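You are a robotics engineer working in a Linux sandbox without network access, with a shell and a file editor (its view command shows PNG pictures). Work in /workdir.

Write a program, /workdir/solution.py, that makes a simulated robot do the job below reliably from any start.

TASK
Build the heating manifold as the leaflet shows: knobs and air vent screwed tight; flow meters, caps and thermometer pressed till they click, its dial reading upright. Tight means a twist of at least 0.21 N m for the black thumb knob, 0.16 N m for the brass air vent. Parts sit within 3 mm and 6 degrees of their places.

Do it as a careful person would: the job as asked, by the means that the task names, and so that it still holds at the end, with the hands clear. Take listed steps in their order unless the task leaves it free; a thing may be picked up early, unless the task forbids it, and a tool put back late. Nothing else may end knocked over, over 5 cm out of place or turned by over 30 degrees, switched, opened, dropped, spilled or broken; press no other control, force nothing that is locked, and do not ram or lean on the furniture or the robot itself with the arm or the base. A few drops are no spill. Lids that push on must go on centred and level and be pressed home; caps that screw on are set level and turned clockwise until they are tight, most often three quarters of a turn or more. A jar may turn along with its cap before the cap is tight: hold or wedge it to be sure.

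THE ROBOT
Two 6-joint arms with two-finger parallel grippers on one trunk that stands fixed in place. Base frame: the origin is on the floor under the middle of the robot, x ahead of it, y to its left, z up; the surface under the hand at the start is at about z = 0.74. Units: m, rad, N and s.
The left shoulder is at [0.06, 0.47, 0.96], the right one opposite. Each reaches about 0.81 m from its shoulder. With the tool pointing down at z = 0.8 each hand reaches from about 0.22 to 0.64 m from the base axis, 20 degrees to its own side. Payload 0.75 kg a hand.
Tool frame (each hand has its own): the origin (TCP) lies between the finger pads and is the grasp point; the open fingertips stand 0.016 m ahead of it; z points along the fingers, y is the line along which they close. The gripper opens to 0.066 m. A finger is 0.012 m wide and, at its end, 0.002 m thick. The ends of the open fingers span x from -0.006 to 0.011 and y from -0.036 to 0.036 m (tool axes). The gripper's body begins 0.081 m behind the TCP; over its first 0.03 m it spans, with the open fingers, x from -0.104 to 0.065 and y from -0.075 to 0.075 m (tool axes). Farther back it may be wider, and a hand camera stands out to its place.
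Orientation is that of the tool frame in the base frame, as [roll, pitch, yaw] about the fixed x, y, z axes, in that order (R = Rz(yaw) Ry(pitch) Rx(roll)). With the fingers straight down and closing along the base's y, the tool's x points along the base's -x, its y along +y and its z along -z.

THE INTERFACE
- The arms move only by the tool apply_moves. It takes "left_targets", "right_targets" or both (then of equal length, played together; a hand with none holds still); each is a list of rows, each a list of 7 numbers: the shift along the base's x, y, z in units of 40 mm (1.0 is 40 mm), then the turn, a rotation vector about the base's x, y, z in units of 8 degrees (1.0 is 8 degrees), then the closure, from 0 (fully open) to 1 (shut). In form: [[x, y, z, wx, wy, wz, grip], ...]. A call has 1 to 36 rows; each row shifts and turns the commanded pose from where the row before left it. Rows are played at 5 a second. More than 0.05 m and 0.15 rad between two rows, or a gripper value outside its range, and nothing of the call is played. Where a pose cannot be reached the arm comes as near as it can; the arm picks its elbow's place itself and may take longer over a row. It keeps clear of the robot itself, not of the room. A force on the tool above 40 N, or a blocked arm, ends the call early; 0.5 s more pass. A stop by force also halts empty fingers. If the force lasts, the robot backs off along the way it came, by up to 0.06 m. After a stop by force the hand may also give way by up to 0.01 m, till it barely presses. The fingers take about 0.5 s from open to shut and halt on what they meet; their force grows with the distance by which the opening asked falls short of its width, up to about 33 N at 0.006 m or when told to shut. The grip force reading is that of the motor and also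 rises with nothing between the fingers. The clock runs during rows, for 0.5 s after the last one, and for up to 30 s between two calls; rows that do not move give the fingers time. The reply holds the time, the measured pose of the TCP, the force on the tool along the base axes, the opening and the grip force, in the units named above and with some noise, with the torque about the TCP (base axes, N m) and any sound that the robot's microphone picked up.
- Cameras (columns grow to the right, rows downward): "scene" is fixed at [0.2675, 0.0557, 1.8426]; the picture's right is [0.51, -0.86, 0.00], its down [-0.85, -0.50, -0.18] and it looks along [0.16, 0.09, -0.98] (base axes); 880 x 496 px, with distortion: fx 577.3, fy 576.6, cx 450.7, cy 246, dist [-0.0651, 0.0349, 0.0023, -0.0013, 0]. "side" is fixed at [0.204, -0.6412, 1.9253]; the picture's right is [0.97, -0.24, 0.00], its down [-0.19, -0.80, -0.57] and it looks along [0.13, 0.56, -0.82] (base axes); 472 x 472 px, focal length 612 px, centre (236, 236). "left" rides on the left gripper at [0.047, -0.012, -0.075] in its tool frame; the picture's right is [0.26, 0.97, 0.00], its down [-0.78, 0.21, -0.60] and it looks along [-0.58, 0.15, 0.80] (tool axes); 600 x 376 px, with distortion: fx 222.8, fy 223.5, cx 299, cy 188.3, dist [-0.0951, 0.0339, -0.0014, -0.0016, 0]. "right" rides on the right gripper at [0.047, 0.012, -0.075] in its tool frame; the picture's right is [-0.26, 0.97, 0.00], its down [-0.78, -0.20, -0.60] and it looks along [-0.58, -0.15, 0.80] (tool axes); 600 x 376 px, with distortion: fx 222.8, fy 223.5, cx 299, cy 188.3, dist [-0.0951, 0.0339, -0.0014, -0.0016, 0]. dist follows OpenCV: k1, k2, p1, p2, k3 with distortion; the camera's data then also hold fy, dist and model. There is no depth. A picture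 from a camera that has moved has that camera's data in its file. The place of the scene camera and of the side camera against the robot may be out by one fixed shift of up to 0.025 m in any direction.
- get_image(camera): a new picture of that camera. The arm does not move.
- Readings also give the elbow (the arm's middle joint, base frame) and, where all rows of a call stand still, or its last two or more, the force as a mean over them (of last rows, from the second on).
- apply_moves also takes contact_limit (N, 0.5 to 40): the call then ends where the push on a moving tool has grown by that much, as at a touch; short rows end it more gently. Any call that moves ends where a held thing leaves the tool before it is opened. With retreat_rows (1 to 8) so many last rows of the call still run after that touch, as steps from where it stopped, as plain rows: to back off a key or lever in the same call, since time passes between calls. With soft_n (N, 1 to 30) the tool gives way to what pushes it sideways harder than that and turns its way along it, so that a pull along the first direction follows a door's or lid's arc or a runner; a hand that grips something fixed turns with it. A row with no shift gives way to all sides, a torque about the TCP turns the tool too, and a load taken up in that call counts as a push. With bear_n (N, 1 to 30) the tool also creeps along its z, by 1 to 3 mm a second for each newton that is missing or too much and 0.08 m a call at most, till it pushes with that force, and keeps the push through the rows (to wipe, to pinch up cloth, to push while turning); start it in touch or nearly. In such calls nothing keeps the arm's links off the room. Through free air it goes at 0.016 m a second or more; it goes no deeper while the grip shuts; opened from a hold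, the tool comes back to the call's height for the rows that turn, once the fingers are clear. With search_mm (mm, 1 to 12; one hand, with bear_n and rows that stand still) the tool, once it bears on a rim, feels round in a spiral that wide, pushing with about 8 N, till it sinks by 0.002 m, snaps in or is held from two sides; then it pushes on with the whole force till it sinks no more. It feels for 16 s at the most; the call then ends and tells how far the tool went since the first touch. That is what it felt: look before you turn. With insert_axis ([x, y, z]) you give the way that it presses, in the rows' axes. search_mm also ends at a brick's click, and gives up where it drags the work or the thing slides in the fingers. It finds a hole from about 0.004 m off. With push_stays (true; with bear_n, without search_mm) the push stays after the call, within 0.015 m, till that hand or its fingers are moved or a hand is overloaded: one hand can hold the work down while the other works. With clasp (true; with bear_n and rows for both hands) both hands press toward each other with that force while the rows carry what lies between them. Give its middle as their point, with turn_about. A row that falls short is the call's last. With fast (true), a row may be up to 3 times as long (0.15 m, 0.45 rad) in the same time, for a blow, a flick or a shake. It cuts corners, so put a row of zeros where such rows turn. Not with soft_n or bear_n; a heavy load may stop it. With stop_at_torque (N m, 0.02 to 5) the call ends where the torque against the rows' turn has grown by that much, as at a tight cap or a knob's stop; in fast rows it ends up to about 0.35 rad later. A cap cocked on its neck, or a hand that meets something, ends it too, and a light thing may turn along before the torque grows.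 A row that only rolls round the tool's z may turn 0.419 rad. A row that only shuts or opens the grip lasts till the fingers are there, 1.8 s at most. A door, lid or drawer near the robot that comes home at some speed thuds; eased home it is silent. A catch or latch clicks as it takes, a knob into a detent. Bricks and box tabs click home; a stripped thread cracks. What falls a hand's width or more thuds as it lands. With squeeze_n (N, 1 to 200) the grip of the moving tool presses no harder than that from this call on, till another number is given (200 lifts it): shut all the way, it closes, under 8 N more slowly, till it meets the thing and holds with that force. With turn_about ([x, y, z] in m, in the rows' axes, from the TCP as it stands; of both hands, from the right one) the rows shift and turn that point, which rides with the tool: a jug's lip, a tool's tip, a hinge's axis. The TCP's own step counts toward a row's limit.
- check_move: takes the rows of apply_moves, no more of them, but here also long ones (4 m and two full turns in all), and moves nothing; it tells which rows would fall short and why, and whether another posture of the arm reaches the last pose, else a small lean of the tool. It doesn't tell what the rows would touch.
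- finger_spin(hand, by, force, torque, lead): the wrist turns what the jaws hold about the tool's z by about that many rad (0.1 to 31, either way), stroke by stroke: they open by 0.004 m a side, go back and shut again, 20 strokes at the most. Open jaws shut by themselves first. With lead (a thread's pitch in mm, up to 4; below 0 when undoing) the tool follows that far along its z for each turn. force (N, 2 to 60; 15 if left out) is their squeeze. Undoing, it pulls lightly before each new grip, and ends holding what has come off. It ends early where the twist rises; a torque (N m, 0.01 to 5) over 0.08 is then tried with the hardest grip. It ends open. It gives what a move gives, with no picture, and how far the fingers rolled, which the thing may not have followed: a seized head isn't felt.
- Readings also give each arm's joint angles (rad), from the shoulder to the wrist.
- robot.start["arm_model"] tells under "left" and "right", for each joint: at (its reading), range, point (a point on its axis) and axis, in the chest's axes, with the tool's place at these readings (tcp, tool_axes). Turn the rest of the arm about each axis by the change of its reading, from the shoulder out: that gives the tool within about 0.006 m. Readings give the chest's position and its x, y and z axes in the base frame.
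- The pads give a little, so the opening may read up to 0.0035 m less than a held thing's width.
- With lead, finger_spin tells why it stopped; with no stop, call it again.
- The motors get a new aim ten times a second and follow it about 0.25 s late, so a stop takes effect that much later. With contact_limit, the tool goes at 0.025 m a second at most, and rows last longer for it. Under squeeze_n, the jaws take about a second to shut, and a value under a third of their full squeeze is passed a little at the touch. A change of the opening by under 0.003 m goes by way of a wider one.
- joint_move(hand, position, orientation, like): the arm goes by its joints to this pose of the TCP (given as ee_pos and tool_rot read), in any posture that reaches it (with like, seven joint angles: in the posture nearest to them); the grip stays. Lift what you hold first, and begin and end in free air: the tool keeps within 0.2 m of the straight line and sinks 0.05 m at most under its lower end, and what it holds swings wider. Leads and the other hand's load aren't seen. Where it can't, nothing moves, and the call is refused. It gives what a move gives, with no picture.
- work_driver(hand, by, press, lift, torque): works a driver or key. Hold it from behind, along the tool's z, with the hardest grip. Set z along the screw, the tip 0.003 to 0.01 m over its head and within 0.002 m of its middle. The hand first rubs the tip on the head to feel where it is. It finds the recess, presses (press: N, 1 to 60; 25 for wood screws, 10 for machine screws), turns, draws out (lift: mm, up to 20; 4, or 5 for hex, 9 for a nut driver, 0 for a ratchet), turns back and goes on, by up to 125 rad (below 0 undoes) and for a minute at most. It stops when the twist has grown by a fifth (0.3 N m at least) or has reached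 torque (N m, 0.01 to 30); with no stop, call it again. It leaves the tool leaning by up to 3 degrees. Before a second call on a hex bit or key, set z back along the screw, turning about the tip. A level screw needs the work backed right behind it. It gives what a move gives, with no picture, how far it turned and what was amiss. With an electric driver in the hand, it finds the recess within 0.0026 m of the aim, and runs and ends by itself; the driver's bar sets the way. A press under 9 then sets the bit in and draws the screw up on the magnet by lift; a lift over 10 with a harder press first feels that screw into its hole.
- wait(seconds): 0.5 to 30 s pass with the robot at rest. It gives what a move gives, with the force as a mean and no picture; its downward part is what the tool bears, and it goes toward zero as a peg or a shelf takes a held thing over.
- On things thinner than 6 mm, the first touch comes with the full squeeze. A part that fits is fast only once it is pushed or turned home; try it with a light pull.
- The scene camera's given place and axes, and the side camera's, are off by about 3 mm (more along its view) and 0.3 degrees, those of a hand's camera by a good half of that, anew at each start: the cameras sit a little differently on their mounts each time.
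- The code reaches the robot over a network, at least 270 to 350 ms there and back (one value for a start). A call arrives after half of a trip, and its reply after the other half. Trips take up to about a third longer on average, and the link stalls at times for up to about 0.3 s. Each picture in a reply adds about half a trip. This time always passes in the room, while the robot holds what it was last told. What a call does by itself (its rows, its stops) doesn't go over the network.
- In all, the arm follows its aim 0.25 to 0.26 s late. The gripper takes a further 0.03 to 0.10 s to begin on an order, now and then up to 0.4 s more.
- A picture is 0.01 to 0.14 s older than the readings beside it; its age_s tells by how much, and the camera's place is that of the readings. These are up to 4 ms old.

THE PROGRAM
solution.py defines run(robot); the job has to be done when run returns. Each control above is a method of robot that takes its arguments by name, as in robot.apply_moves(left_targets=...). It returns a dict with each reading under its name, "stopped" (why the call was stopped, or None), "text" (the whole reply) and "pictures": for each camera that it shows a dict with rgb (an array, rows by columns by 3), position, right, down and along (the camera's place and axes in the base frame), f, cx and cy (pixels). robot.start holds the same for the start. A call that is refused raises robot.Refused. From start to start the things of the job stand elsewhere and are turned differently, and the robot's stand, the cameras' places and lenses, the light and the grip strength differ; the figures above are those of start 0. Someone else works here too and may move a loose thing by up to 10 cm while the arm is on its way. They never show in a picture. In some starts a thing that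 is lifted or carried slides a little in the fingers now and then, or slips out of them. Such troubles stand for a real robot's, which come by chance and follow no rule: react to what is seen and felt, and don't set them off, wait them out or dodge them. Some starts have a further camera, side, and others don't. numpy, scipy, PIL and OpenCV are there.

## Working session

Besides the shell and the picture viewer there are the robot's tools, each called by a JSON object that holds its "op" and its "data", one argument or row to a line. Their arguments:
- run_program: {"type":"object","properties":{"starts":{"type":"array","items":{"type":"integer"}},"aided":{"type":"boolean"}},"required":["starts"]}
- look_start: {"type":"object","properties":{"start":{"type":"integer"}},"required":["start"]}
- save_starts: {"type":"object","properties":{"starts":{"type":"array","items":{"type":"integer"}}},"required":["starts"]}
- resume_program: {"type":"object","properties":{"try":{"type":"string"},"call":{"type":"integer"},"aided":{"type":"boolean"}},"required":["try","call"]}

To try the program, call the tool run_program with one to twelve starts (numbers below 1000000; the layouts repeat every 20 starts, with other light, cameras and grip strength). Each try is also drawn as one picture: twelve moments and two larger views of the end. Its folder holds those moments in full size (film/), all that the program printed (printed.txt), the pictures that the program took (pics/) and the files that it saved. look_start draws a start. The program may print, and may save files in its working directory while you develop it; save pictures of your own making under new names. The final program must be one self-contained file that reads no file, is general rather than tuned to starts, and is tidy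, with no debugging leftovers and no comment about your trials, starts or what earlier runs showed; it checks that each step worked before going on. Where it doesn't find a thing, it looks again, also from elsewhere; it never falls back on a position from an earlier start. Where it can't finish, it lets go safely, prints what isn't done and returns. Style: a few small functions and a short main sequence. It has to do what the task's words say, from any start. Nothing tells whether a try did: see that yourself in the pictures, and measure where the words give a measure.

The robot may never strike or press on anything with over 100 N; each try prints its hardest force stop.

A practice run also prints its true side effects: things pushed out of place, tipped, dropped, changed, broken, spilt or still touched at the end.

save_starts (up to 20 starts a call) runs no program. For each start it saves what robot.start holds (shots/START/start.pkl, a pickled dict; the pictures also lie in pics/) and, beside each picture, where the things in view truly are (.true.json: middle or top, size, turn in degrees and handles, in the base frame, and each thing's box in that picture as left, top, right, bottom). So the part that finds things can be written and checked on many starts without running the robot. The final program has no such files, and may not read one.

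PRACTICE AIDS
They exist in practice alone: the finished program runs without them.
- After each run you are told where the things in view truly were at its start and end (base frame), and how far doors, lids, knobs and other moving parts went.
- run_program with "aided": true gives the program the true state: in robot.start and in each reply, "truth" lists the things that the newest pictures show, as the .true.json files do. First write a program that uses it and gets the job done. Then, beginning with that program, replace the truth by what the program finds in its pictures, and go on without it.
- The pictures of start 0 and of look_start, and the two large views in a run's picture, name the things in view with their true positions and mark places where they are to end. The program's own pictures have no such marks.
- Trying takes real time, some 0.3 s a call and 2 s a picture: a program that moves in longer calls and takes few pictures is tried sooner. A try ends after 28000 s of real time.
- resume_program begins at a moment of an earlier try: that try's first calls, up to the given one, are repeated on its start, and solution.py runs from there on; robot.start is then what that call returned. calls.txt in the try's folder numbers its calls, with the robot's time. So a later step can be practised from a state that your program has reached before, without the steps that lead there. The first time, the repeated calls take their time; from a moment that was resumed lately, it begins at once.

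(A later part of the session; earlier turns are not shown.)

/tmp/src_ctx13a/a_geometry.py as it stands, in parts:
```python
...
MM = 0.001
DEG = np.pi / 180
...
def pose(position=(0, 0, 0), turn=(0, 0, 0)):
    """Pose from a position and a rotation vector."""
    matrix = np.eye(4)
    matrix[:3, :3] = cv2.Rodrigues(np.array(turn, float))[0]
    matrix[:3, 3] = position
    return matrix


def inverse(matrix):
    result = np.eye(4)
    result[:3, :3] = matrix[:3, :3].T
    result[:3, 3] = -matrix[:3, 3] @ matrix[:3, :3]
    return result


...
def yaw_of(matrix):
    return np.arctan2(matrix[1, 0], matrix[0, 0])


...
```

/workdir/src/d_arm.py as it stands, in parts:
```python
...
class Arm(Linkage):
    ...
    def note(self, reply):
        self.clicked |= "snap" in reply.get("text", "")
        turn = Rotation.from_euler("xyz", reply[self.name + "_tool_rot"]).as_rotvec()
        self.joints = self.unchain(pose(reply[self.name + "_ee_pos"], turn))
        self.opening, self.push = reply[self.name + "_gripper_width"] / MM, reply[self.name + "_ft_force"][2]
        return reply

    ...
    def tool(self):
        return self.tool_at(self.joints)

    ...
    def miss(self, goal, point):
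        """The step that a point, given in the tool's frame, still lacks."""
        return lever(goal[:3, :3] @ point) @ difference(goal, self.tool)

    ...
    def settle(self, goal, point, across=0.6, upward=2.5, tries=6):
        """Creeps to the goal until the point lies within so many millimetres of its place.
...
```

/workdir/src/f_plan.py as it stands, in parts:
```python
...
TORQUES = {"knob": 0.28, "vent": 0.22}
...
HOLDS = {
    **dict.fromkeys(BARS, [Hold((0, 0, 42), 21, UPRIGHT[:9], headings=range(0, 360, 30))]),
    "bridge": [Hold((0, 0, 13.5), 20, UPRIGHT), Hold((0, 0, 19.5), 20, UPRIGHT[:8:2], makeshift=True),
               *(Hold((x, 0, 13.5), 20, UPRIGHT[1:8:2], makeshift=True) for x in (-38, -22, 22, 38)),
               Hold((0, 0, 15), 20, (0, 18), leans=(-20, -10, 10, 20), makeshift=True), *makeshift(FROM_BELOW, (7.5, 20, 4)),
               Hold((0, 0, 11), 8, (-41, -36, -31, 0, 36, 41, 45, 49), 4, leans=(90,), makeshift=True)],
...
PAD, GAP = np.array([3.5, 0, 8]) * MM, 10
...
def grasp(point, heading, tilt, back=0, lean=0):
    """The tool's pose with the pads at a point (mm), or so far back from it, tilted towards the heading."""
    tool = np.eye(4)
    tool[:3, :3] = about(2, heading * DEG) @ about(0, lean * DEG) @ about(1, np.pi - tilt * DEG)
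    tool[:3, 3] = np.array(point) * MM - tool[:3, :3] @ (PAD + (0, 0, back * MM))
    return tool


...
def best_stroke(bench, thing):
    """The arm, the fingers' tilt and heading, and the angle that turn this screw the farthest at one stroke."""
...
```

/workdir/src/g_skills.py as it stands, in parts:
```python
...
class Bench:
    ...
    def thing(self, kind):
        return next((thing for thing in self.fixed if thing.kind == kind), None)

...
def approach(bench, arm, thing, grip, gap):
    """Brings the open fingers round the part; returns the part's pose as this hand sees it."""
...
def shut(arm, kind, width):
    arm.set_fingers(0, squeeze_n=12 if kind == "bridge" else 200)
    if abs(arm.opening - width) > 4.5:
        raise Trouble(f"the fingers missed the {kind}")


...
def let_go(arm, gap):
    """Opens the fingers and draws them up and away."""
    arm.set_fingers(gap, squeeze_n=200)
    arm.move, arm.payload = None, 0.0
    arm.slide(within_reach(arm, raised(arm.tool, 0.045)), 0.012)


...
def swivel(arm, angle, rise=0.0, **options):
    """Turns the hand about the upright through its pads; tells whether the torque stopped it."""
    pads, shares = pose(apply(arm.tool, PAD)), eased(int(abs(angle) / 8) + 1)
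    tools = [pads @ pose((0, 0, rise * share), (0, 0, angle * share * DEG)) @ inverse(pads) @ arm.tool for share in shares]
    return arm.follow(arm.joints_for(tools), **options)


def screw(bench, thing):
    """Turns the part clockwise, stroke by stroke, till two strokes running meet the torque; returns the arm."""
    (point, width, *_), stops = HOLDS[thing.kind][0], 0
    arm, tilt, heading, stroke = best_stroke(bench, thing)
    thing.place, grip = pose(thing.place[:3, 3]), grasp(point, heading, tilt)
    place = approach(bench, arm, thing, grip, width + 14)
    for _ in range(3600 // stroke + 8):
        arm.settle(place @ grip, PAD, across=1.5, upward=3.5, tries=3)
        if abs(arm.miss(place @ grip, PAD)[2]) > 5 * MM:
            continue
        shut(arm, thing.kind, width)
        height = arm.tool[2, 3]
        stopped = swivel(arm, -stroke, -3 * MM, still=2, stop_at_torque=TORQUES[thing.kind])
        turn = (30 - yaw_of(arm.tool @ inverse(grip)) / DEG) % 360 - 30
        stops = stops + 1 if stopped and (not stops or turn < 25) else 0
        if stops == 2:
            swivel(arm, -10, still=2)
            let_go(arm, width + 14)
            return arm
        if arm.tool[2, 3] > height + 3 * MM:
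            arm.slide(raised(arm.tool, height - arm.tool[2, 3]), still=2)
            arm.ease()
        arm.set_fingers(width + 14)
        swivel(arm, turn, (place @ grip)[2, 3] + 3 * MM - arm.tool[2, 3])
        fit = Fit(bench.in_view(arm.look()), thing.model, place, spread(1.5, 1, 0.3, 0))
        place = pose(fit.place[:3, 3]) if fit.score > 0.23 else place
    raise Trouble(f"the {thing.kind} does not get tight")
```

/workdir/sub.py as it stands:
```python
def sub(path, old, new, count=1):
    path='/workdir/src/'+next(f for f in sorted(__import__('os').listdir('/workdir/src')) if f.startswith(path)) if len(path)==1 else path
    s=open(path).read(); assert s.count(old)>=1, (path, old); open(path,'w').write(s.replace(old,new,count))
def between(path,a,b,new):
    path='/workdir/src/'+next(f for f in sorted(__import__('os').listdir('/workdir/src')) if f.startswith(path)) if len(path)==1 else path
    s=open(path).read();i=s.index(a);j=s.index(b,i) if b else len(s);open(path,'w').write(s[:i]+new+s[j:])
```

```bash
cd /workdir; cat src/f_plan.py; cat src/e_world.py
```

```text
# ---------------------------------------------------------------- planning

# The leaflet's steps: the part, what it goes on and where (mm), and three heights above that place: where the
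# part first meets its mate, where it has surely entered, and where it rests before it is pressed or screwed home.
Step = collections.namedtuple("Step", "kind base seat mouth within rest")
STEPS = [*(Step(kind, "plate", (x, 0, SADDLE_TOP), 12, 3.5, -2) for kind, x in zip(BARS, (SLOT, -SLOT))),
         *(Step("bridge", "plate", (0, y, 47), 22, 2.7, -1) for y in (SADDLE, -SADDLE)),
         *(Step("knob", "plate", (0, y, 62), 14, 10, 4) for y in (SADDLE, -SADDLE)),
         Step("vent", "supply bar", (0, PORTS[4], 32), 12, 7, 3),
         *(Step("flow meter", "supply bar", (0, y, 31), 13, 8, 1) for y in PORTS[3::-1]),
         *(Step("insert", "return bar", (0, y, 31), 13, 7.5, 2) for y in PORTS[3::-1]),
         *(Step("cap", "return bar", (0, y, 30.5), 30, 18, 1) for y in PORTS[3::-1]),
         Step("thermometer", "return bar", (0, PORTS[4], 31), 13, 8, 1)]
TORQUES = {"knob": 0.28, "vent": 0.22}
CLICKING = ("flow meter", "cap", "thermometer")

# The ways to hold each part: where the pads go (mm), the opening there, the fingers' tilts, how far they
# stay back, their headings and their sideways leans. A makeshift hold only serves to shift or turn a part.
Hold = collections.namedtuple("Hold", "point width tilts back headings leans makeshift", defaults=(0, (0,), (0,), False))
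ANY, UPRIGHT = range(0, 360, 10), (-10, 0, 10, 18, 25, 31, 36, 41, 45, 49)
STEEP, ACROSS = (-56, -50, -44, 44, 50, 56, 62), (-115, -90, -65, 65, 90, 115)
FROM_BELOW = (-143, -137, -131, -125, 137, 143, 149, 165, 180)


def makeshift(tilts, *stations):
    """Holds on a part that has fallen over, each at a height along its axis and with an opening."""
    return [Hold((0, 0, height), width, tilts, back, makeshift=True) for height, width, back in stations]


def endwise(length):
    """The hold from end to end, for a part that has rolled against something."""
    return Hold((0, 0, length / 2), length, (0,), 4, leans=(-90, 90), makeshift=True)


HOLDS = {
    **dict.fromkeys(BARS, [Hold((0, 0, 42), 21, UPRIGHT[:9], headings=range(0, 360, 30))]),
    "bridge": [Hold((0, 0, 13.5), 20, UPRIGHT), Hold((0, 0, 19.5), 20, UPRIGHT[:8:2], makeshift=True),
               *(Hold((x, 0, 13.5), 20, UPRIGHT[1:8:2], makeshift=True) for x in (-38, -22, 22, 38)),
               Hold((0, 0, 15), 20, (0, 18), leans=(-20, -10, 10, 20), makeshift=True), *makeshift(FROM_BELOW, (7.5, 20, 4)),
               Hold((0, 0, 11), 8, (-41, -36, -31, 0, 36, 41, 45, 49), 4, leans=(90,), makeshift=True)],
    "knob": [Hold((0, 0, 16), 29, UPRIGHT), Hold((0, 0, 12), 29, STEEP, 4.5), Hold((0, 0, 20), 29, UPRIGHT, makeshift=True),
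             *makeshift(ACROSS, (12, 29, 3)), *makeshift(FROM_BELOW, (9, 29, 4)), endwise(18)],
    "vent": [Hold((0, 0, 48), 29, UPRIGHT), Hold((0, 0, 44), 29, STEEP, 4.5), *makeshift(FROM_BELOW, (32, 29, 4.5)),
             *makeshift(ACROSS, (33, 29, 3), (33, 28, 11), (14, 18, 3), (6, 10, 4))],
    "flow meter": [Hold((0, 0, 29), 19, UPRIGHT), Hold((0, 0, 46), 15, UPRIGHT), Hold((0, 0, 46), 15, STEEP, 4.5),
                   *makeshift(ACROSS, (22, 19, 4), (42, 15, 5)), endwise(58)],
    "insert": [Hold((0, 0, 25), 18, UPRIGHT), Hold((0, 0, 18), 18, STEEP, 4.5), *makeshift(ACROSS, (17, 18, 4.5)),
               *makeshift(FROM_BELOW, (14, 18, 4)), endwise(27)],
    "cap": [Hold((0, 0, 28), 28, UPRIGHT), Hold((0, 0, 33), 28, UPRIGHT[7:]), Hold((0, 0, 25), 28, STEEP, 4.5),
            *makeshift(ACROSS, (18, 28, 3)), *makeshift(FROM_BELOW, (16, 28, 4.5), (7, 28, 2)), endwise(35)],
    "thermometer": [Hold((0, 0, 29), 35, UPRIGHT, headings=range(0, 360, 15))],
    "fallen thermometer": [*makeshift(UPRIGHT + STEEP + ACROSS, (27, 35, 4)), *makeshift(FROM_BELOW, (24.5, 35, 4), (12, 13, 3))],
}
PAD, GAP = np.array([3.5, 0, 8]) * MM, 10
JOINT_LIMITS = np.array([(-1.5, -1.6, 0.42, -2.4, 0.18, -2.98), (1.7, 1.2, 2.9, 2.4, 2.12, 2.98)])
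MARGINS, CROWDING = (0, 1, 2, 5), np.array([np.inf, 4, 1.2, 0.3, 0])

Move = collections.namedtuple("Move", "cost thing router arm grip width direct")


def grasp(point, heading, tilt, back=0, lean=0):
    """The tool's pose with the pads at a point (mm), or so far back from it, tilted towards the heading."""
    tool = np.eye(4)
    tool[:3, :3] = about(2, heading * DEG) @ about(0, lean * DEG) @ about(1, np.pi - tilt * DEG)
    tool[:3, 3] = np.array(point) * MM - tool[:3, :3] @ (PAD + (0, 0, back * MM))
    return tool


def turns(angles):
    return np.array([pose(turn=(0, 0, angle * DEG)) for angle in angles])


def symmetries(kind):
    return turns((0, 180) if kind == "bridge" else (0,) if kind in (*BARS, "thermometer") else ANY)


@functools.lru_cache(None)
def grips(kind):
    """Tool poses in the part's frame, a row for each way and a column for each symmetry; each row's opening and makeshift."""
    rows = [(symmetries(kind) @ grasp(hold.point, heading, tilt, hold.back, lean), hold.width, hold.makeshift)
            for hold in HOLDS[kind] for heading, tilt, lean in itertools.product(hold.headings, hold.tilts, hold.leans)]
    return tuple(np.array(column) for column in zip(*rows))


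@functools.lru_cache(None)
def hand_points(width, opening):
    """Points on the hand as it shuts from the opening to the width; its body is taken a little large."""
    def sheet(half_width, *profile):
        line = np.vstack([np.linspace(a, b, int(np.hypot(*np.subtract(a, b)) / 12) + 2) for a, b in zip(profile, profile[1:])])
        return [(x, y, z) for x, z in line for y in np.linspace(-half_width, half_width, half_width // 7 + 2)]

    body = (sheet(31, (69, -113), (69, -64), (30, -64)) + sheet(79, (36, -125), (36, -77), (-36, -77), (-36, -125))
            + sheet(36, (-36, -77), (-110, -77), (-110, -164)) + sheet(40, (44, -125), (44, -235)))
    fingers = Model(finger_model(opening, True).solids, 9)
    tips = finger_model(width).corners
    return np.float32(np.vstack([np.array(body) * MM, fingers.points, np.unique(fingers.corners, axis=0), tips[tips[:, 2] > -5 * MM]]))


class Ground:
    """How high things stand over each cell, widened by each of the margins."""

    def __init__(self, heights):
        self.heights = heights
        discs = [cv2.getStructuringElement(cv2.MORPH_ELLIPSE, (2 * cells + 1,) * 2) for cells in MARGINS]
        self.widened = np.dstack([cv2.dilate(heights, disc) for disc in discs]) + np.float32(BENCH)

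    def crowding(self, poses, points):
        """For each pose, the cost of how near the points that ride with it come to things; a light touch costs more."""
        points = apply_each(np.float32(poses), np.float32(points))
        column, row = np.moveaxis(np.clip(on_grid(points) + 0.5, 0, np.array(GRID.shape[1::-1]) - 1).astype(int), -1, 0)
        clearance = (points[..., 2:] - self.widened[row, column]).min(1)
        return np.minimum(CROWDING[(clearance > 2 * MM).sum(1)], 3 + CROWDING[(clearance > -1.5 * MM).sum(1)])


def strain(arm, tools):
    """How awkward each pose is for the arm: infinite where it cannot take it."""
    joints = arm.joints_for(tools)
    _, _, elbow, twist, pitch, roll = np.moveaxis(joints, -1, 0)
    room = np.minimum(joints - JOINT_LIMITS[0], JOINT_LIMITS[1] - joints).min(-1)
    cost = np.interp(elbow, (0.42, 0.6, 0.8, 1.1), (3, 2.5, 1.3, 0)) + np.interp(pitch, (0.2, 0.45), (1.2, 0)) + 0.5 * twist ** 2
    cost += np.interp(room, (0, 0.12), (2.5, 0)) + 0.06 * roll ** 2 + 3 * (1 + tools[..., 2, 2]) + 20 * tools[..., 2, 1] ** 2
    return np.where((room > 0) & (tools[..., 2, 2] < -0.42) & (np.abs(tools[..., 2, 1]) < 0.37), cost, np.inf)


def burden(arm, tools):
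    """How hard it is to carry a bar over each pose: that takes a bent elbow and all the shoulder has."""
    joints = arm.joints_for(pose((0, 0, 0.1)) @ tools)
    load = np.abs(arm.loads(joints, BAR_WEIGHT)[..., 1]) - SHOULDER_STRENGTH
    return np.interp(joints[..., 2], (0.55, 0.75, 0.95), (20, 4, 0)) + np.interp(load, (1, 2, 3.3), (0, 2, 15))


def effort(arm, tools, width, ground, gap=GAP):
    """The cost of bringing the hand straight down to each pose and shutting it there; more where that went wrong before."""
    above = tools.copy()
    above[:, 2, 3] += 0.05
    cost = (strain(arm, tools) + strain(arm, above)) / 2
    for mishap in arm.mishaps:
        alike = (tools[:, :3, :3] * mishap[:3, :3]).sum((1, 2)) - 3
        cost += 2.5 * np.exp(3 * alike - np.sum(np.square((tools[:, :2, 3] - mishap[:2, 3]) / 0.025), axis=1))
    possible = np.isfinite(cost)
    cost[possible] += ground.crowding(tools[possible], hand_points(width, width + gap))
    return cost


class Router:
    """Finds how to move a part to its goal: at once, or by way of a free spot on the bench."""

    def __init__(self, bench, thing, goal, ignoring=()):
        self.bench, self.thing, self.goal = bench, thing, goal
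        self.kind = "fallen thermometer" if thing.kind == "thermometer" and not thing.upright else thing.kind
        self.ground = bench.ground([thing, *ignoring], Thing(thing.kind, goal))

    def effort(self, arm, tools, width):
        return effort(arm, tools, width, self.ground) + (burden(arm, tools) if self.kind in BARS else 0)

    def efforts(self, place):
        """The cost of each grip at this place: by arm, way and symmetry."""
        tools, widths, makeshifts = grips(self.kind)
        costs = np.full((len(self.bench.arms),) + tools.shape[:2], np.inf)
        tools = place @ tools
        for (index, arm), width in itertools.product(enumerate(self.bench.arms), set(widths)):
            some = (widths == width)[:, None] & (tools[..., 2, 2] < -0.42) & (np.abs(tools[..., 2, 1]) < 0.37)
            costs[index, some] = self.effort(arm, tools[some], width)
        costs[:, makeshifts] += np.inf if place is self.goal else 1
        return costs

    def lifts(self, place):
        """Like efforts, but a bar also costs where it is too heavy for the shoulder, most of all if that would have to rise."""
        costs = self.efforts(place)
        for index, arm in enumerate(self.bench.arms if self.kind in BARS else ()):
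            here, there = (arm.joints_for(end @ grips(self.kind)[0]) for end in (place, self.goal))
            excess = np.abs(arm.loads(here, BAR_WEIGHT)[..., 1]) - SHOULDER_STRENGTH
            costs[index] += np.interp(excess, (-1.2, -0.2, 0.5, 2.2), (0, 1.5, 15, 30), right=np.inf) * np.where(there[..., 1] > here[..., 1], 0.3, 1)
        return costs

    def hindrance(self, direct):
        """The cost of the best grip where the part rests and, if it is to go there, of the best one at its goal."""
        return self.efforts(self.thing.place).min() + (self.efforts(self.goal).min() if direct and self.thing.upright else 0)

    def attitudes(self):
        """How the part may be put down, the best first: upright or, if it has fallen over, halfway there or still as it lies.

        Each is the lean at which it is let go, the lean at which it comes to rest, and its roll.
        """
        yield 0, 0, 0
        if not self.thing.upright and self.kind not in BARS:
            rise = self.thing.place[2, 2]
            lies = min(RESTS[self.thing.kind], key=lambda rest: abs(resting(self.thing.model, rest.lean, 0, rest.roll)[2, 2] - rise))
            if lies.lean == 180:
                yield (88, 0, 0) if self.kind == "bridge" else (100, 90, 0)
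            yield lies.lean, lies.lean, lies.roll

    def spots(self, attitude):
        """Roomy spots on the bench for the part in this attitude, each with its cost."""
        home = apply(self.bench.plate.place, (-0.16, 0, 0))
        room = cv2.distanceTransform(np.uint8((self.ground.heights == 0) & ~self.bench.foreign), cv2.DIST_L2, 5) * CELL
        centres = level(0)[::2, ::2].reshape(-1, 3)
        centres = centres[centres[:, 0] > home[0] - 0.06]
        feet = centres[:, None] + apply(attitude, self.thing.model.points[::5])
        column, row = np.moveaxis(np.clip(on_grid(feet), 0, np.array(room.shape[::-1]) - 1).astype(int), -1, 0)
        clearance = room[row, column].min(1)
        ample = 0.02 if self.kind in BARS else 0.085 if self.kind == "bridge" and abs(attitude[2, 2]) < 0.5 else 0.045
        costs = 60 * np.maximum(ample - clearance, 0) + np.where(clearance > 8 * MM, 3 * np.linalg.norm(centres - home, axis=1), np.inf)
        for visit in [self.thing.place, *self.bench.visits]:
            alike = np.trace(visit[:3, :3].T @ attitude[:3, :3]) > 2.8 or self.kind in ROUND and abs(visit[2, 2] * attitude[2, 2]) > 0.9
            costs += 3 * alike * (np.linalg.norm(centres - apply(visit, self.thing.model.middle), axis=1) < 0.05)
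        for _ in range(8):
            centre = centres[costs.argmin()]
            if np.isfinite(costs.min()):
                yield pose(centre), costs.min()
            costs[np.linalg.norm(centres - centre, axis=1) < 0.07] = np.inf

    def stops(self):
        """Poses in which the part may be put down, each with the cost of the rest of its way."""
        stops, exits = [], self.efforts(self.goal).min(2)
        for lean, final, roll in self.attitudes():
            exits = np.min([exits] + [self.efforts(place).min(2) + cost for place, cost in stops], axis=0)
            limit = 16 + min((cost for _, cost in stops), default=0)
            for yaw in range(0, 360, 30 if len(symmetries(self.kind)) < 3 or lean % 180 else 360):
                attitude, settled = (resting(self.thing.model, angle, yaw * DEG, roll) for angle in (lean, final))
                stops += [(spot @ attitude, cost + (4 if lean or roll else 2) + min((self.lifts(spot @ settled).min(2) + exits).min(), limit))
                          for spot, cost in self.spots(attitude)]
        return stops

    def best(self, arrival, direct, enough=6.5):
        """The cheapest destination, given a function that tells the costs of the ways to arrive at one."""
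        costs, place = arrival(self.goal) if direct else np.array([np.inf]), self.goal
        for stop, rest in sorted(self.stops, key=lambda stop: stop[1]) if costs.min() > enough else ():
            if rest < costs.min():
                costs, place = min((costs, place), (arrival(stop) + rest, stop), key=lambda route: route[0].min())
        return costs.min(), np.unravel_index(costs.argmin(), costs.shape), place

    def move(self, direct=True):
        """The next move of the part from where it rests."""
        first = self.lifts(self.thing.place)
        if np.isinf(first.min()):
            return Move(np.inf, self.thing, self, None, None, None, direct)
        cost, way, place = self.best(lambda place: first.min(2) + self.efforts(place).min(2), direct)
        tools, widths, _ = grips(self.kind)
        arm, row = way if np.isfinite(cost) else (0, 0)
        return Move(cost, self.thing, self, self.bench.arms[arm], tools[row, first[arm, row].argmin()], widths[row],
                    place is self.goal)
< truncated lines 246-318 >
...}")
    return stroke


# ---------------------------------------------------------------- finding things

# For each kind: the ways it may rest, each with its lean and roll in degrees and the height at which it shows best.
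Rest = collections.namedtuple("Rest", "lean height roll", defaults=(0,))
RESTS = {kind: [Rest(*rest) for rest in rests] for kind, rests in {
    "plate": [(0, 14)], "rack": [(0, 18.5)], "supply bar": [(0, 31)], "return bar": [(0, 31)],
    "bridge": [(0, 15.5), (180, 9), (0, 18, 90)], "knob": [(0, 15), (39, 15), (90, 20), (180, 12)],
    "vent": [(0, 42), (90, 15), (180, 36)], "flow meter": [(0, 48), (0, 24), (95, 12), (55, 25)],
    "insert": [(0, 18), (74, 12), (90, 12), (180, 13)], "cap": [(0, 25), (90, 15), (180, 25)],
    "thermometer": [(0, DIAL), (61, 18), (90, 20), (180, 14)],
}.items()}
BASES, BARS = ("plate", "rack"), ("supply bar", "return bar")
SLENDER = ("vent", "flow meter", "insert", "cap")
ROUND = (*SLENDER, "knob", "thermometer")

# Parts whose outline is much the same upside down. Some patches of the top face are plain, those of the underside
# are not: the patches' points, the heights of both faces (mm), and the unevenness that tells them apart.
SQUARE = np.mgrid[-12:13, -12:13].reshape(2, -1).T
RADII = np.linalg.norm(SQUARE, axis=1)
FACES = {"bridge": ([SQUARE / 2.2 + (end, 0) for end in (-50.5, 50.5)], (15, 7), 0.04),
         "knob": ([SQUARE[(RADII > 5) & (RADII < 12)]], (18.1, 5.3), 0.08),
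         "cap": ([SQUARE[RADII < 10.5]], (35.2, 0), 0.08)}


def stencils(canvas, reach):
    """For each colour of a painted model, weights that count it inside the model and against it around."""
    inside = (canvas != NOTHING).astype(np.uint8)
    ring = cv2.dilate(inside, None, iterations=reach) - cv2.dilate(inside, None)
    areas = np.bincount(canvas.ravel(), minlength=NOTHING)[:NOTHING]
    for colour in np.flatnonzero(areas):
        share = np.sqrt(areas[colour]) / np.sqrt(areas).sum()
        yield colour, np.float32(share * ((canvas == colour) / areas[colour] - 0.7 * ring / max(ring.sum(), 1)))


def on_grid(points):
    return (points[..., 1::-1] - GRID[0, 0, ::-1]) / CELL


def wrong_face(view, kind, place):
    """How surely, from 0 to 1, the face that shows is not the one that this pose turns upwards."""
    (patches, heights, limit), flipped, unevenness = FACES[kind], int(place[2, 2] < 0), []
    for patch in patches:
        points = apply(place, np.insert(patch * MM, 2, heights[flipped] * MM, axis=1))
        if view.sees(points).all():
            logs, slope = view.sample(points[None])[0], np.insert(patch, 2, 1, axis=1)
            unevenness.append(np.sqrt(np.square(logs - slope @ np.linalg.pinv(slope) @ logs).mean(1)).mean())
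    return abs(ramp(np.mean(unevenness) / limit, 0.7, 1.3) - flipped) if unevenness else 0


def dial_turn(view, place):
    """The turn of a thermometer's frame that lays its x axis through the top of the dial.

    Six figures stand round the dial, 60 degrees apart; the needle, at room temperature, tells them apart.
    """
    angles, radii = np.meshgrid(np.arange(360) * DEG, np.arange(4, 12.5, 0.5))
    points = np.dstack([radii * np.cos(angles), radii * np.sin(angles), np.full(radii.shape, DIAL)]) * MM
    logs = view.sample(apply(place, points))
    ink, redness = -logs[4:, :, 0].mean(0), (logs[..., 0] - logs[..., 1]).mean(0)
    tops = np.angle(ink @ np.exp(6j * angles[0])) / 6 + np.arange(6) * 60 * DEG
    needle = np.exp(25 * (np.cos(angles[0] - tops[:, None] - 81 * DEG) - 1))
    return pose(turn=(0, 0, tops[(needle @ redness).argmax()]))


class Thing:
    """Something on the bench: its pose, how surely it was seen there, and what it is mounted on, if it is."""

    def __init__(self, kind, place):
        self.kind, self.place, self.model = kind, place, MODELS[kind]
        self.score, self.base = 0.0, None

    @property
    def middle(self):
        return apply(self.place, self.model.middle)

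    @property
    def upright(self):
        return self.place[2, 2] > np.cos(12 * DEG)

    @property
    def heights(self):
        """How high it reaches over each cell of the grid."""
        canvas = np.zeros(GRID.shape[:2], np.float32)
        for _, corners in self.model.posed(self.place):
            fill(canvas, on_grid(corners), corners[:, 2].max() - BENCH)
        return canvas

    def share_of(self, cells):
        """How much of it lies over these cells."""
        covered = self.heights > 0
        return (cells & covered).sum() / max(covered.sum(), 1)

    def overturned(self):
        """The same thing upside down."""
        return Thing(self.kind, self.place @ pose(self.model.middle, (np.pi, 0, 0)) @ pose(-self.model.middle))

    def doubt(self, across):
        """Covariance of its pose: small in height and lean if it stands on the bench."""
        stands, lifted = abs(self.place[2, 2]) > np.cos(12 * DEG), apply(self.place, self.model.feet)[:, 2].min() > BENCH + 3 * MM
        height, lean = (across / 1.5, 2.3 * across) if not stands else (6, 2) if lifted else (0.3, 0.3)
        return wobble(self.place, self.model.middle, across, height, lean, 0 if self.kind in ROUND else 0.7 * across)

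    def clashes(self, other):
        def inside(a, b):
            return (b.model.depths(apply(inverse(b.place) @ a.place, a.model.core)) < 0).any()
        return np.linalg.norm(self.middle - other.middle) < 0.3 and (inside(self, other) or inside(other, self))

    def clashes_with(self, others):
        return any(self.clashes(other) for other in others if other.kind not in BASES)

    def colours_in(self, view, place):
        """How well the picture's colours agree with the model's."""
        pixels = view.project(apply(place, self.model.corners))
        low, high = np.clip([pixels.min(0) - 7, pixels.max(0) + 8], [(0, 0), (1, 1)], [view.size - 1, view.size]).astype(int)
        canvas = self.model.paint((high - low)[::-1], lambda points: view.project(points) - low, place)
        materials = view.materials[:, low[1]:high[1], low[0]:high[0]]
        agreement = sum((stencil * materials[colour]).sum() for colour, stencil in stencils(canvas, 5)) / 255
        if self.kind in BARS:
            spots = np.array([[(x, end * y, BAR_HEIGHT) for x in range(-10, 11, 2) for end in (1, -1)] for y in (104, 111)])
            logs = view.sample(apply(place, spots * MM))
            redness = np.mean((logs[0] - logs[1]) @ (1, 0, -1))
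            agreement += 0.3 * np.tanh(5 * redness) * (1 if self.kind == "supply bar" else -1)
        if self.kind in FACES and abs(place[2, 2]) > 0.9:
            agreement -= 0.7 * wrong_face(view, self.kind, place)
        return agreement

    def examine(self, views, doubt):
        """Fits the model in the views that show it best; each one narrows down the pose for the next."""
        core = apply(self.place, self.model.core[::7])
        worth = np.array([view.sharpness(core).mean() * view.sees(core).mean() ** 2 for view in views])
        if self.kind in SLENDER:
            sights = unit(np.array([view.camera[:3, 3] for view in views]) - self.middle)
            worth *= 0.1 + ramp(np.linalg.norm(np.cross(sights, self.place[:3, 2]), axis=1), 0.2, 0.55)
        noise, marks, self.score = spread(1.5, 1.5, 0.4, 0.3), [], 0.0
        for index in np.argsort(-worth)[:4]:
            if worth[index] < 0.12 * worth.max() + 1e-3 or marks and max(marks)[0] < 0.16 + 0.08 * len(marks):
                break
            fit = Fit(views[index], self.model, self.place, doubt + noise)
            marks.append((fit.score, self.colours_in(views[index], fit.place), np.sqrt(worth[index])))
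            if fit.score > 0.35:
                self.place = nudged(self.place, doubt @ np.linalg.solve(doubt + noise, difference(fit.place, self.place)))
                weight = fit.information @ np.linalg.inv(np.eye(6) + noise @ fit.information)
                doubt = doubt @ np.linalg.inv(np.eye(6) + weight @ doubt)
        if marks:
            marks = np.array(marks)
            edges, colours = np.average(marks[:, :2], 0, marks[:, 2])
            self.score = edges * (0.5 + 0.7 * colours)
        if self.kind == "thermometer" and self.score > 0.3 and self.place[2, 2] > 0.3:
            view = views[worth.argmax()]
            self.place = self.place @ dial_turn(view, Fit(view, self.model, self.place, noise).place)
        return self


def resting(model, lean, yaw, roll=0):
    """The pose of a model that rests on the plane z = 0 with its middle over the origin."""
    place = pose(turn=(0, 0, yaw)) @ pose(turn=(roll * DEG, lean * DEG, 0))
    place[:3, 3] = -np.r_[apply(place, model.middle)[:2], apply(place, model.feet)[:, 2].min()]
    return place


def layer(views, height, colours):
    """How much each of these colours shows at this height over the bench, as a mean over the views."""
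    points, size = level(height), GRID.shape[1::-1]
    totals, weights = {colour: 0 for colour in colours}, 1e-4
    for view in views:
        weight = np.float32(view.sharpness(points.reshape(-1, 3))).reshape(points.shape[:2])
        weight, pixels = cv2.resize(cv2.erode(weight, None), size), cv2.resize(np.float32(view.project(points)), size)
        weights += weight
        for colour in colours:
            totals[colour] += weight * cv2.remap(view.materials[colour], pixels, None, cv2.INTER_LINEAR)
    return {colour: total / weights / 255 for colour, total in totals.items()}


def surroundings(view, plate):
    """The cells of large pale things that are not of the job, and how high the leaflets and the wall stand."""
    grey = layer([view], 0, [GREY])[GREY]
    pale = cv2.morphologyEx(np.uint8((grey > 0.62) & (plate.heights == 0)), cv2.MORPH_CLOSE, None, iterations=4)
    foreign = cv2.dilate(cv2.erode(pale, None, iterations=20), None, iterations=22) > 0
    leaflets = np.logical_and.accumulate(foreign[::-1])[::-1]
    wall = np.logical_or.accumulate((np.median(grey, axis=0) > 0.2) & (GRID[0, :, 1] > 0.55))
    return foreign | wall, np.float32(2 * CELL * np.cumsum(leaflets, axis=0) + wall)


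def proposals(views, kind, rest, unlikely):
    """Things of this kind that may rest on the bench, the likeliest first."""
    model, size = MODELS[kind], np.ptp(MODELS[kind].corners, axis=0).max()
    stride = 2 if size > 0.2 else 1
    colours = {colour: cv2.resize(shown, None, fx=1 / stride, fy=1 / stride, interpolation=cv2.INTER_AREA)
               for colour, shown in layer(views, rest.height, set(model.colour)).items()}
    cells = cv2.resize(GRID, None, fx=1 / stride, fy=1 / stride, interpolation=cv2.INTER_AREA)
    count, half = 1 if kind in ROUND and rest.lean in (0, 180) else int(12 + 240 * size), int(0.6 * size / CELL / stride) + 6
    places = [resting(model, rest.lean, yaw, rest.roll) for yaw in np.arange(count) * 2 * np.pi / count]
    best, which = np.zeros(cells.shape[:2], np.float32), np.zeros(cells.shape[:2], int)
    for index, place in enumerate(places):
        canvas = model.paint((2 * half + 1,) * 2, lambda points: points[:, 1::-1] / CELL / stride + half, place,
                             rest.height * MM if count == 1 else np.inf)
        score = sum(cv2.filter2D(colours[colour], -1, stencil) for colour, stencil in stencils(canvas, 4 // stride))
        which[score > best], best = index, np.maximum(best, score)
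    peaks = np.argwhere((best > 0.12) & (best == cv2.dilate(best, None, iterations=4 // stride)))
    best[np.broadcast_to(unlikely, GRID.shape[:2])[::stride, ::stride]] *= 0.4
    for i, j in peaks[np.argsort(-best[tuple(peaks.T)])]:
        yield Thing(kind, pose((*cells[i, j], BENCH)) @ places[which[i, j]])


def candidates(views, kind, count, known, foreign, spare):
    """The likeliest things of this kind that rest flat beside the known ones."""
    floor = np.max([thing.heights for thing in known if thing.kind in BASES] + [0 * GRID[..., 0]], axis=0)
    unlikely = np.any([thing.heights > 0 for thing in known if thing.kind != "rack"] + [foreign], axis=0)
    for rest in RESTS[kind]:
        free = (thing for thing in proposals(views, kind, rest, unlikely) if not thing.clashes_with(known))
        for thing in itertools.islice(free, count + spare * (1 if rest.lean or rest.roll else 3)):
            up = thing.place[2, :3]
            thing.place = raised(thing.place, 0.6 * np.percentile(floor[thing.heights > 0], 50 if kind in ROUND else 90))
            thing.examine(views, thing.doubt(3.5))
            precarious = ramp(np.linalg.norm(thing.place[2, :3] - up), 15 * DEG, 40 * DEG)
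            thing.score *= (1 - 0.3 * thing.share_of(unlikely)) * (1 if thing.upright else 0.93) * (1 - 0.2 * precarious)
            yield thing


def strays(views, kind, count, known, foreign):
    """The likeliest things of this kind that have tumbled onto the known ones or lean against something."""
    floor = np.max([thing.heights for thing in known], axis=0) / MM
    low, high = cv2.erode(floor, None, iterations=2), cv2.dilate(floor, None, iterations=12)
    attitudes = [(lean, 0) for lean in (0, 55, 90, 125, 180)] if kind in ROUND else [rest[::2] for rest in RESTS[kind]]
    for (lean, roll), height in itertools.product(attitudes, range(20, 90, 15)):
        unlikely = foreign | (low > height - 5) | (high < height - 25)
        for thing in itertools.islice(proposals(views, kind, Rest(lean, height, roll), unlikely), count + 3):
            thing.place = raised(thing.place, BENCH + height * MM - thing.middle[2])
            if thing.examine(views, wobble(thing.place, thing.model.middle, 4, 6, 12, 3 * (kind not in ROUND))).score > 0.3:
                thing.examine(views, thing.doubt(2.5))
            thing.score *= 0.85 * (1 - 0.3 * thing.share_of(foreign))
            if not thing.clashes_with(known):
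                yield thing


def find(views, wanted, known, foreign, hints=()):
    """As many of the wanted kinds as the views show, beside the known things; hints tell where to look first."""
    hints, found = [thing.examine(views, thing.doubt(2.5)) for thing in hints], []

    def missing(kind):
        return wanted.count(kind) - sum(thing.kind == kind for thing in found)

    def admit(things, least):
        for thing in sorted(things, key=lambda thing: -thing.score):
            if thing.score > least and missing(thing.kind) and not thing.clashes_with(found):
                found.append(thing)

    admit(hints, 0.55)
    hints += [hint.overturned().examine(views, hint.doubt(2.5)) for hint in hints if hint.kind == "bridge" and hint not in found]
    for stage in (BASES, BARS, ("bridge",), ROUND):
        seen = [hint for hint in hints if hint.kind in stage]
        for search, options, least in ((candidates, [3], 0.42), (candidates, [25], 0.42), (strays, [], 0.3)):
            seen += [thing for kind in filter(missing, stage)
                     for thing in search(views, kind, missing(kind), known + found, foreign, *options)]
            admit(seen, least)
    return found
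```

```bash
cd /workdir; sed -n 240,330p src/f_plan.py; cat exp_034.py; grep -il crack runs/035_*/*.txt; cat mk.sh; cat devwrap.py | head -80
```

```text
            return Move(np.inf, self.thing, self, None, None, None, direct)
        cost, way, place = self.best(lambda place: first.min(2) + self.efforts(place).min(2), direct)
        tools, widths, _ = grips(self.kind)
        arm, row = way if np.isfinite(cost) else (0, 0)
        return Move(cost, self.thing, self, self.bench.arms[arm], tools[row, first[arm, row].argmin()], widths[row],
                    place is self.goal)

    def drop_off(self, arm, direct):
        """Where to take the part as it sits in the hand, and how turned."""
        choices, grip = symmetries(self.kind), inverse(arm.held)
        cost, way, place = self.best(lambda place: self.effort(arm, place @ choices @ grip, arm.move.width), direct, 12)
        if np.isinf(cost):
            raise Trouble(f"nowhere to put the {self.thing.kind}")
        return place, choices[way]


def shut_in(bench, index):
    """The loose parts that no hand could take any more once this step is done."""
    step, later = STEPS[index], [step.kind for step in STEPS[index + 1:]]
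    for thing in bench.loose:
        if thing.kind in later and np.linalg.norm(thing.middle - bench.goal(step)[:3, 3]) < 0.25:
            router = Router(bench, thing, bench.goal(step), bench.loose)
            now = router.efforts(thing.place).min()
            router.ground = Ground(np.maximum(router.ground.heights, Thing(step.kind, router.goal).heights))
            if router.efforts(thing.place).min() > max(now + 1, 4.5):
                yield thing


def next_move(bench, index):
    """What to move next for this step: its own part, or one that is in the way or would be shut in."""
    step = STEPS[index]
    goal = raised(bench.goal(step), max(step.rest, 0) * MM)

    def aside(thing):
        its_step = next(later for later in STEPS[index:] if later.kind == thing.kind)
        return Router(bench, thing, bench.goal(its_step)).move(direct=False)

    def hindering(move):
        own = move is moves[0]
        hindrance, ends = move.router.hindrance(own), [move.thing.middle] + [goal[:3, 3]] * own
        near = sorted((thing for thing in bench.loose if thing is not move.thing and hindrance > 5),
                      key=lambda thing: np.linalg.norm(thing.middle - ends, axis=1).min())[:5]

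        def helps(things):
            return Router(bench, move.thing, goal, things).hindrance(own) < hindrance - 2.5
        return [thing for thing in near if helps([thing])] or (near[:2] if np.isinf(hindrance) and helps(near) else [])

    endangered = list(shut_in(bench, index))
    own = [thing for thing in bench.loose if thing.kind == step.kind]
    if not own:
        raise Trouble(f"no {step.kind} in sight")
    moves = [min((Router(bench, thing, goal).move() for thing in [thing for thing in own if thing in endangered] or own),
                 key=lambda move: move.cost)]
    ways = [Thing(step.kind, raised(place, height * MM)) for place in (moves[0].thing.place, goal) for height in range(0, 60, 12)]
    obstacles = [thing for thing in bench.loose if thing in endangered or any(thing.clashes(way) for way in ways)]
    for _ in range(3):
        obstacles = [thing for thing in obstacles + hindering(moves[-1]) if all(thing is not move.thing for move in moves)]
        if not obstacles:
            break
        moves, obstacles = moves + [min(map(aside, obstacles), key=lambda move: move.cost)], []
    moves = [move for move in moves if np.isfinite(move.cost)]
    if not moves:
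        raise Trouble(f"no way to take the {step.kind}")
    return moves[-1]


def best_stroke(bench, thing):
    """The arm, the fingers' tilt and heading, and the angle that turn this screw the farthest at one stroke."""
    (point, width, tilts, *_), options = HOLDS[thing.kind][0], []
    ground, headings = bench.ground([thing]), np.arange(-200, 201, 10)
    for arm, tilt in itertools.product(bench.arms, tilts[1:]):
        tools = np.array([grasp(thing.place[:3, 3] / MM + point, heading, tilt) for heading in headings])
        costs = effort(arm, tools, width, ground, 14)
        for first, last in itertools.combinations(range(len(headings)), 2):
            if 3 <= last - first <= 18:
                options.append((costs[first:last + 1].max() + 30 / (last - first), arm, tilt, headings[last], 10 * (last - first)))
    cost, *stroke = min(options, key=lambda option: option[0])
    if np.isinf(cost):
        raise Trouble(f"no room to turn the {thing.kind}")
    return stroke

def dial_error(bench,arm,thing,step):
    goal=bench.goal(step);view=arm.look();seen=site_in(view,bench,arm,step);got=seen is not None;seen=goal if seen is None else seen
    view=arm.view(view.picture,arm.joints);fit=Fit(view,thing.model,seen,spread(1.5,3,1.5,0))
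    place=fit.place@dial_turn(view,fit.place)
    print('n%d'%bench.robot.n,'site',got,'%.2f'%fit.score,st(difference(place,seen)),flush=True)
    return yaw_of(inverse(seen)@place)/DEG
def dial(robot,n):
    bench=Bench(robot);step=STEPS[19]
    for i in (0,1): see_through(bench,i)
    thing,arm=bring(bench,19);grip=inverse(arm.held);print('tilt %.0f'%np.degrees(np.arccos(-arm.tool[2,2])),arm.name)
    dial_error(bench,arm,thing,step);arm.slide(within_reach(arm,raised(arm.tool,0.03)),still=2);dial_error(bench,arm,thing,step)
    for angle,torque in ((-12,0.15),(12,0.3)):
        approach(bench,arm,thing,grip,50);shut(arm,'thermometer',35);y=yaw_of(arm.tool)
        s=swivel(arm,angle,still=2,stop_at_torque=torque);print('swivel',angle,s,'%.1f'%((yaw_of(arm.tool)-y)/DEG));let_go(arm,50);dial_error(bench,arm,thing,step)
    free_hands(bench)
def MAIN(robot):
    import re
    n=int(re.search(r'start(\d+)',os.getcwd()).group(1))
    return dial(robot,n) if n>=1000 else _run(robot)
#!/bin/sh
# mk.sh final | dev | exp
cd /workdir
case "$1" in
 final) cat src/[a-h]_*.py > solution.py;;
 dev) cat src/[a-h]_*.py devwrap.py > solution.py;;
 exp) cat src/[a-h]_*.py devwrap.py exp.py > solution.py;;
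esac
python3 -c "import ast;ast.parse(open('solution.py').read())"


# ======================= development wrapper (not part of the final program)
import pickle,time,traceback,ctypes,resource,os
cv2.setNumThreads(1)
    for _f in ('openblas_set_num_threads','openblas_set_num_threads64_','scipy_openblas_set_num_threads64_','scipy_openblas_set_num_threads'):
        if hasattr(ctypes.CDLL(_l),_f): getattr(ctypes.CDLL(_l),_f)(1)
_txt=open('log.txt','w');EVENTS=[];_depth=[0];QUIET=[0]
class Spy:
    def __init__(s,robot):
        s._r=robot;s.start=robot.start;s.Refused=robot.Refused;s.n=0;s.clock=0;s.calls=[];s.truths=[]
        for c,p in s.start['pictures'].items(): p['no']=(0,c)
    def __getattr__(s,name):
        f=getattr(s._r,name)
        def call(**kw):
            try: r=f(**kw)
            except s.Refused as e: say('REFUSED',name,e);raise
            s.n+=1;s.clock=r.get('clock',s.clock)
            for c,p in r.get('pictures',{}).items(): p['no']=(s.n,c)
            s.calls.append((s.n,name,kw,{k:v for k,v in r.items() if k not in('pictures',)}))
            if name!='get_image':
                extra=[l[:150] for l in r['text'].split('\n') if not l.startswith(('stopped','left_','right_','clock','chest','left joints','right joints')) and 'so far' not in l]
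                if extra or r['stopped']: say('  !!',name,r['stopped'],'|',' | '.join(extra))
            return r
        return call
SPY=[None]
def say(*a):
    s=SPY[0];_txt.write('%4d %5.0f '%((s.n,s.clock) if s else (0,0))+'  '*_depth[0]+' '.join(map(str,a))+'\n');_txt.flush()
def mm(T):
    z=T[:3,2];return '(%.1f %.1f %.1f|%.1f %.1f y%.1f)'%(*(T[:3,3]*1000),np.degrees(np.arcsin(z[0])),np.degrees(np.arcsin(z[1])),yaw_of(T)/DEG)
def st(d): return '[%.1f %.1f %.1f|%.1f %.1f %.1f]'%(*(d[:3]*1000),*(d[3:]/DEG))
def show(x):
    if isinstance(x,np.ndarray) and x.shape==(4,4): return mm(x)
    if isinstance(x,Thing): return x.kind+mm(x.place)
    if isinstance(x,Arm): return x.name[0].upper()
    if isinstance(x,Move): return 'Move(%.1f %s %s tilt%.0f w%s %s)'%(x.cost,show(x.thing),show(x.arm),np.degrees(np.arccos(np.clip(-(x.thing.place@x.grip)[2,2],-1,1))) if x.grip is not None else 0,x.width,'own' if x.direct else 'aside')
    if isinstance(x,Step): return '%s@%s'%(x.kind,x.seat)
    if isinstance(x,float): return '%.4g'%x
    if isinstance(x,(int,str,bool,np.bool_,np.integer)) or x is None: return str(x)
    if isinstance(x,tuple) and len(x)<6: return ','.join(show(y) for y in x)
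    return ''
def state(arm):
    r=SPY[0].calls[-1][3] if SPY[0].calls else {}
    for c in SPY[0].calls[::-1]:
        if arm.name+'_ft_force' in c[3]: r=c[3];break
    return 'w%.1f F%s'%(arm.opening,np.round(r.get(arm.name+'_mean force',r.get(arm.name+'_ft_force',0)),0).astype(int))
def traced(f,name,head=True,after=None):
    def g(*a,**k):
        line=name+' '+' '.join(filter(None,map(show,a)))
        if head: say(line)
        _depth[0]+=1;t=time.process_time()
        try: r=f(*a,**k)
        except Trouble as e:
            _depth[0]-=1
            if not hasattr(e,'said'): e.said=1;say('TROUBLE in',name,':',e)
            raise
        except BaseException: _depth[0]-=1;raise
        _depth[0]-=1;t=time.process_time()-t
        tail=(show(r) if r is not None else '')+(' '+after(*a) if after else '')+(' cpu%.0f'%t if t>3 else '')
        if not head: say(line,'->',tail)
        elif tail: say('  ->',tail)
        return r
    return g
_Fit=Fit
class Fit(_Fit):
    def __init__(s,view,model,guess,prior):
        super().__init__(view,model,guess,prior)
        if QUIET[0]: return
        kind=next((k for k,m in MODELS.items() if m is model),None)
        if kind is None and len(model.solids)==10: return
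        if kind is None: ASSEMBLIES.setdefault(len(model.solids),model.solids)
        EVENTS.append(dict(n=SPY[0].n,no=view.picture.get('no'),camera=view.camera,kind=kind or len(model.solids),guess=guess,prior=prior,place=s.place,score=s.score,share=s.share,
                           occ=[(next((k for k,m in MODELS.items() if m is mo),None) or ('f',round(2000*np.abs(mo.corners[:,1]).min())),pl) for mo,pl in view.occluders]))
        say('fit#%d'%(len(EVENTS)-1),kind or 'assembly','%.2f/%.2f'%(s.score,s.share),st(difference(s.place,guess)))
ASSEMBLIES={};SURVEYS=[]
_find=find
def find(views,wanted,known,foreign,hints=()):
    QUIET[0]=1;t=time.process_time();before=[(h.kind,h.place.copy()) for h in hints]
    try: found=_find(views,wanted,known,foreign,hints)
```

```bash
cd /workdir; cp -r src /tmp/src_ctx14a; cat sub.py; python3 - <<'E'
exec(open('sub.py').read())
sub('d','''        self.opening, self.push = reply[self.name + "_gripper_width"] / MM, reply[self.name + "_ft_force"][2]
''','''        self.opening = reply[self.name + "_gripper_width"] / MM
        self.push, self.twist = reply[self.name + "_ft_force"][2], reply[self.name + "_moment"][2]
''')
between('g','def screw(bench, thing):','        if arm.tool[2, 3] > height + 3 * MM:','''def nip_up(arm):
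    """Twists on in small steps till the twist is ample, the joints' friction included; tells whether the part held against it."""
    twists = [0]
    while len(twists) < 4 and max(twists) < AMPLE_TWIST:
        swivel(arm, -8, still=3)
        twists.append(arm.twist)
    return max(twists) > LEAST_TWIST


def screw(bench, thing):
    """Turns the part clockwise, stroke by stroke, till two strokes running meet the torque; returns the arm."""
    (point, width, *_), stops = HOLDS[thing.kind][0], 0
    arm, tilt, heading, stroke = best_stroke(bench, thing)
    thing.place, grip = pose(thing.place[:3, 3]), grasp(point, heading, tilt)
    place = approach(bench, arm, thing, grip, width + 14)

    def turned():
        return (30 - yaw_of(arm.tool @ inverse(grip)) / DEG) % 360 - 30
    for _ in range(3600 // stroke + 8):
        arm.settle(place @ grip, PAD, across=1.5, upward=3.5, tries=3)
        if abs(arm.miss(place @ grip, PAD)[2]) > 5 * MM:
            continue
        shut(arm, thing.kind, width)
        height = arm.tool[2, 3]
        stopped = swivel(arm, -stroke, -3 * MM, still=2, stop_at_torque=TORQUES[thing.kind])
        stops = stops + 1 if stopped and (not stops or turned() < 25) else 0
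        if stops > 1 and nip_up(arm):
            let_go(arm, width + 14)
            return arm
''')
E
grep -n "def screw" -A32 src/g_skills.py
```

```text
def sub(path, old, new, count=1):
    path='/workdir/src/'+next(f for f in sorted(__import__('os').listdir('/workdir/src')) if f.startswith(path)) if len(path)==1 else path
    s=open(path).read(); assert s.count(old)>=1, (path, old); open(path,'w').write(s.replace(old,new,count))
def between(path,a,b,new):
    path='/workdir/src/'+next(f for f in sorted(__import__('os').listdir('/workdir/src')) if f.startswith(path)) if len(path)==1 else path
    s=open(path).read();i=s.index(a);j=s.index(b,i) if b else len(s);open(path,'w').write(s[:i]+new+s[j:])
371:def screw(bench, thing):
372-    """Turns the part clockwise, stroke by stroke, till two strokes running meet the torque; returns the arm."""
373-    (point, width, *_), stops = HOLDS[thing.kind][0], 0
374-    arm, tilt, heading, stroke = best_stroke(bench, thing)
375-    thing.place, grip = pose(thing.place[:3, 3]), grasp(point, heading, tilt)
376-    place = approach(bench, arm, thing, grip, width + 14)
377-
378-    def turned():
379-        return (30 - yaw_of(arm.tool @ inverse(grip)) / DEG) % 360 - 30
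380-    for _ in range(3600 // stroke + 8):
381-        arm.settle(place @ grip, PAD, across=1.5, upward=3.5, tries=3)
382-        if abs(arm.miss(place @ grip, PAD)[2]) > 5 * MM:
383-            continue
384-        shut(arm, thing.kind, width)
385-        height = arm.tool[2, 3]
386-        stopped = swivel(arm, -stroke, -3 * MM, still=2, stop_at_torque=TORQUES[thing.kind])
387-        stops = stops + 1 if stopped and (not stops or turned() < 25) else 0
388-        if stops > 1 and nip_up(arm):
389-            let_go(arm, width + 14)
390-            return arm
391-        if arm.tool[2, 3] > height + 3 * MM:
392-            arm.slide(raised(arm.tool, height - arm.tool[2, 3]), still=2)
393-            arm.ease()
394-        arm.set_fingers(width + 14)
395-        swivel(arm, turn, (place @ grip)[2, 3] + 3 * MM - arm.tool[2, 3])
396-        fit = Fit(bench.in_view(arm.look()), thing.model, place, spread(1.5, 1, 0.3, 0))
397-        place = pose(fit.place[:3, 3]) if fit.score > 0.23 else place
398-    raise Trouble(f"the {thing.kind} does not get tight")
```

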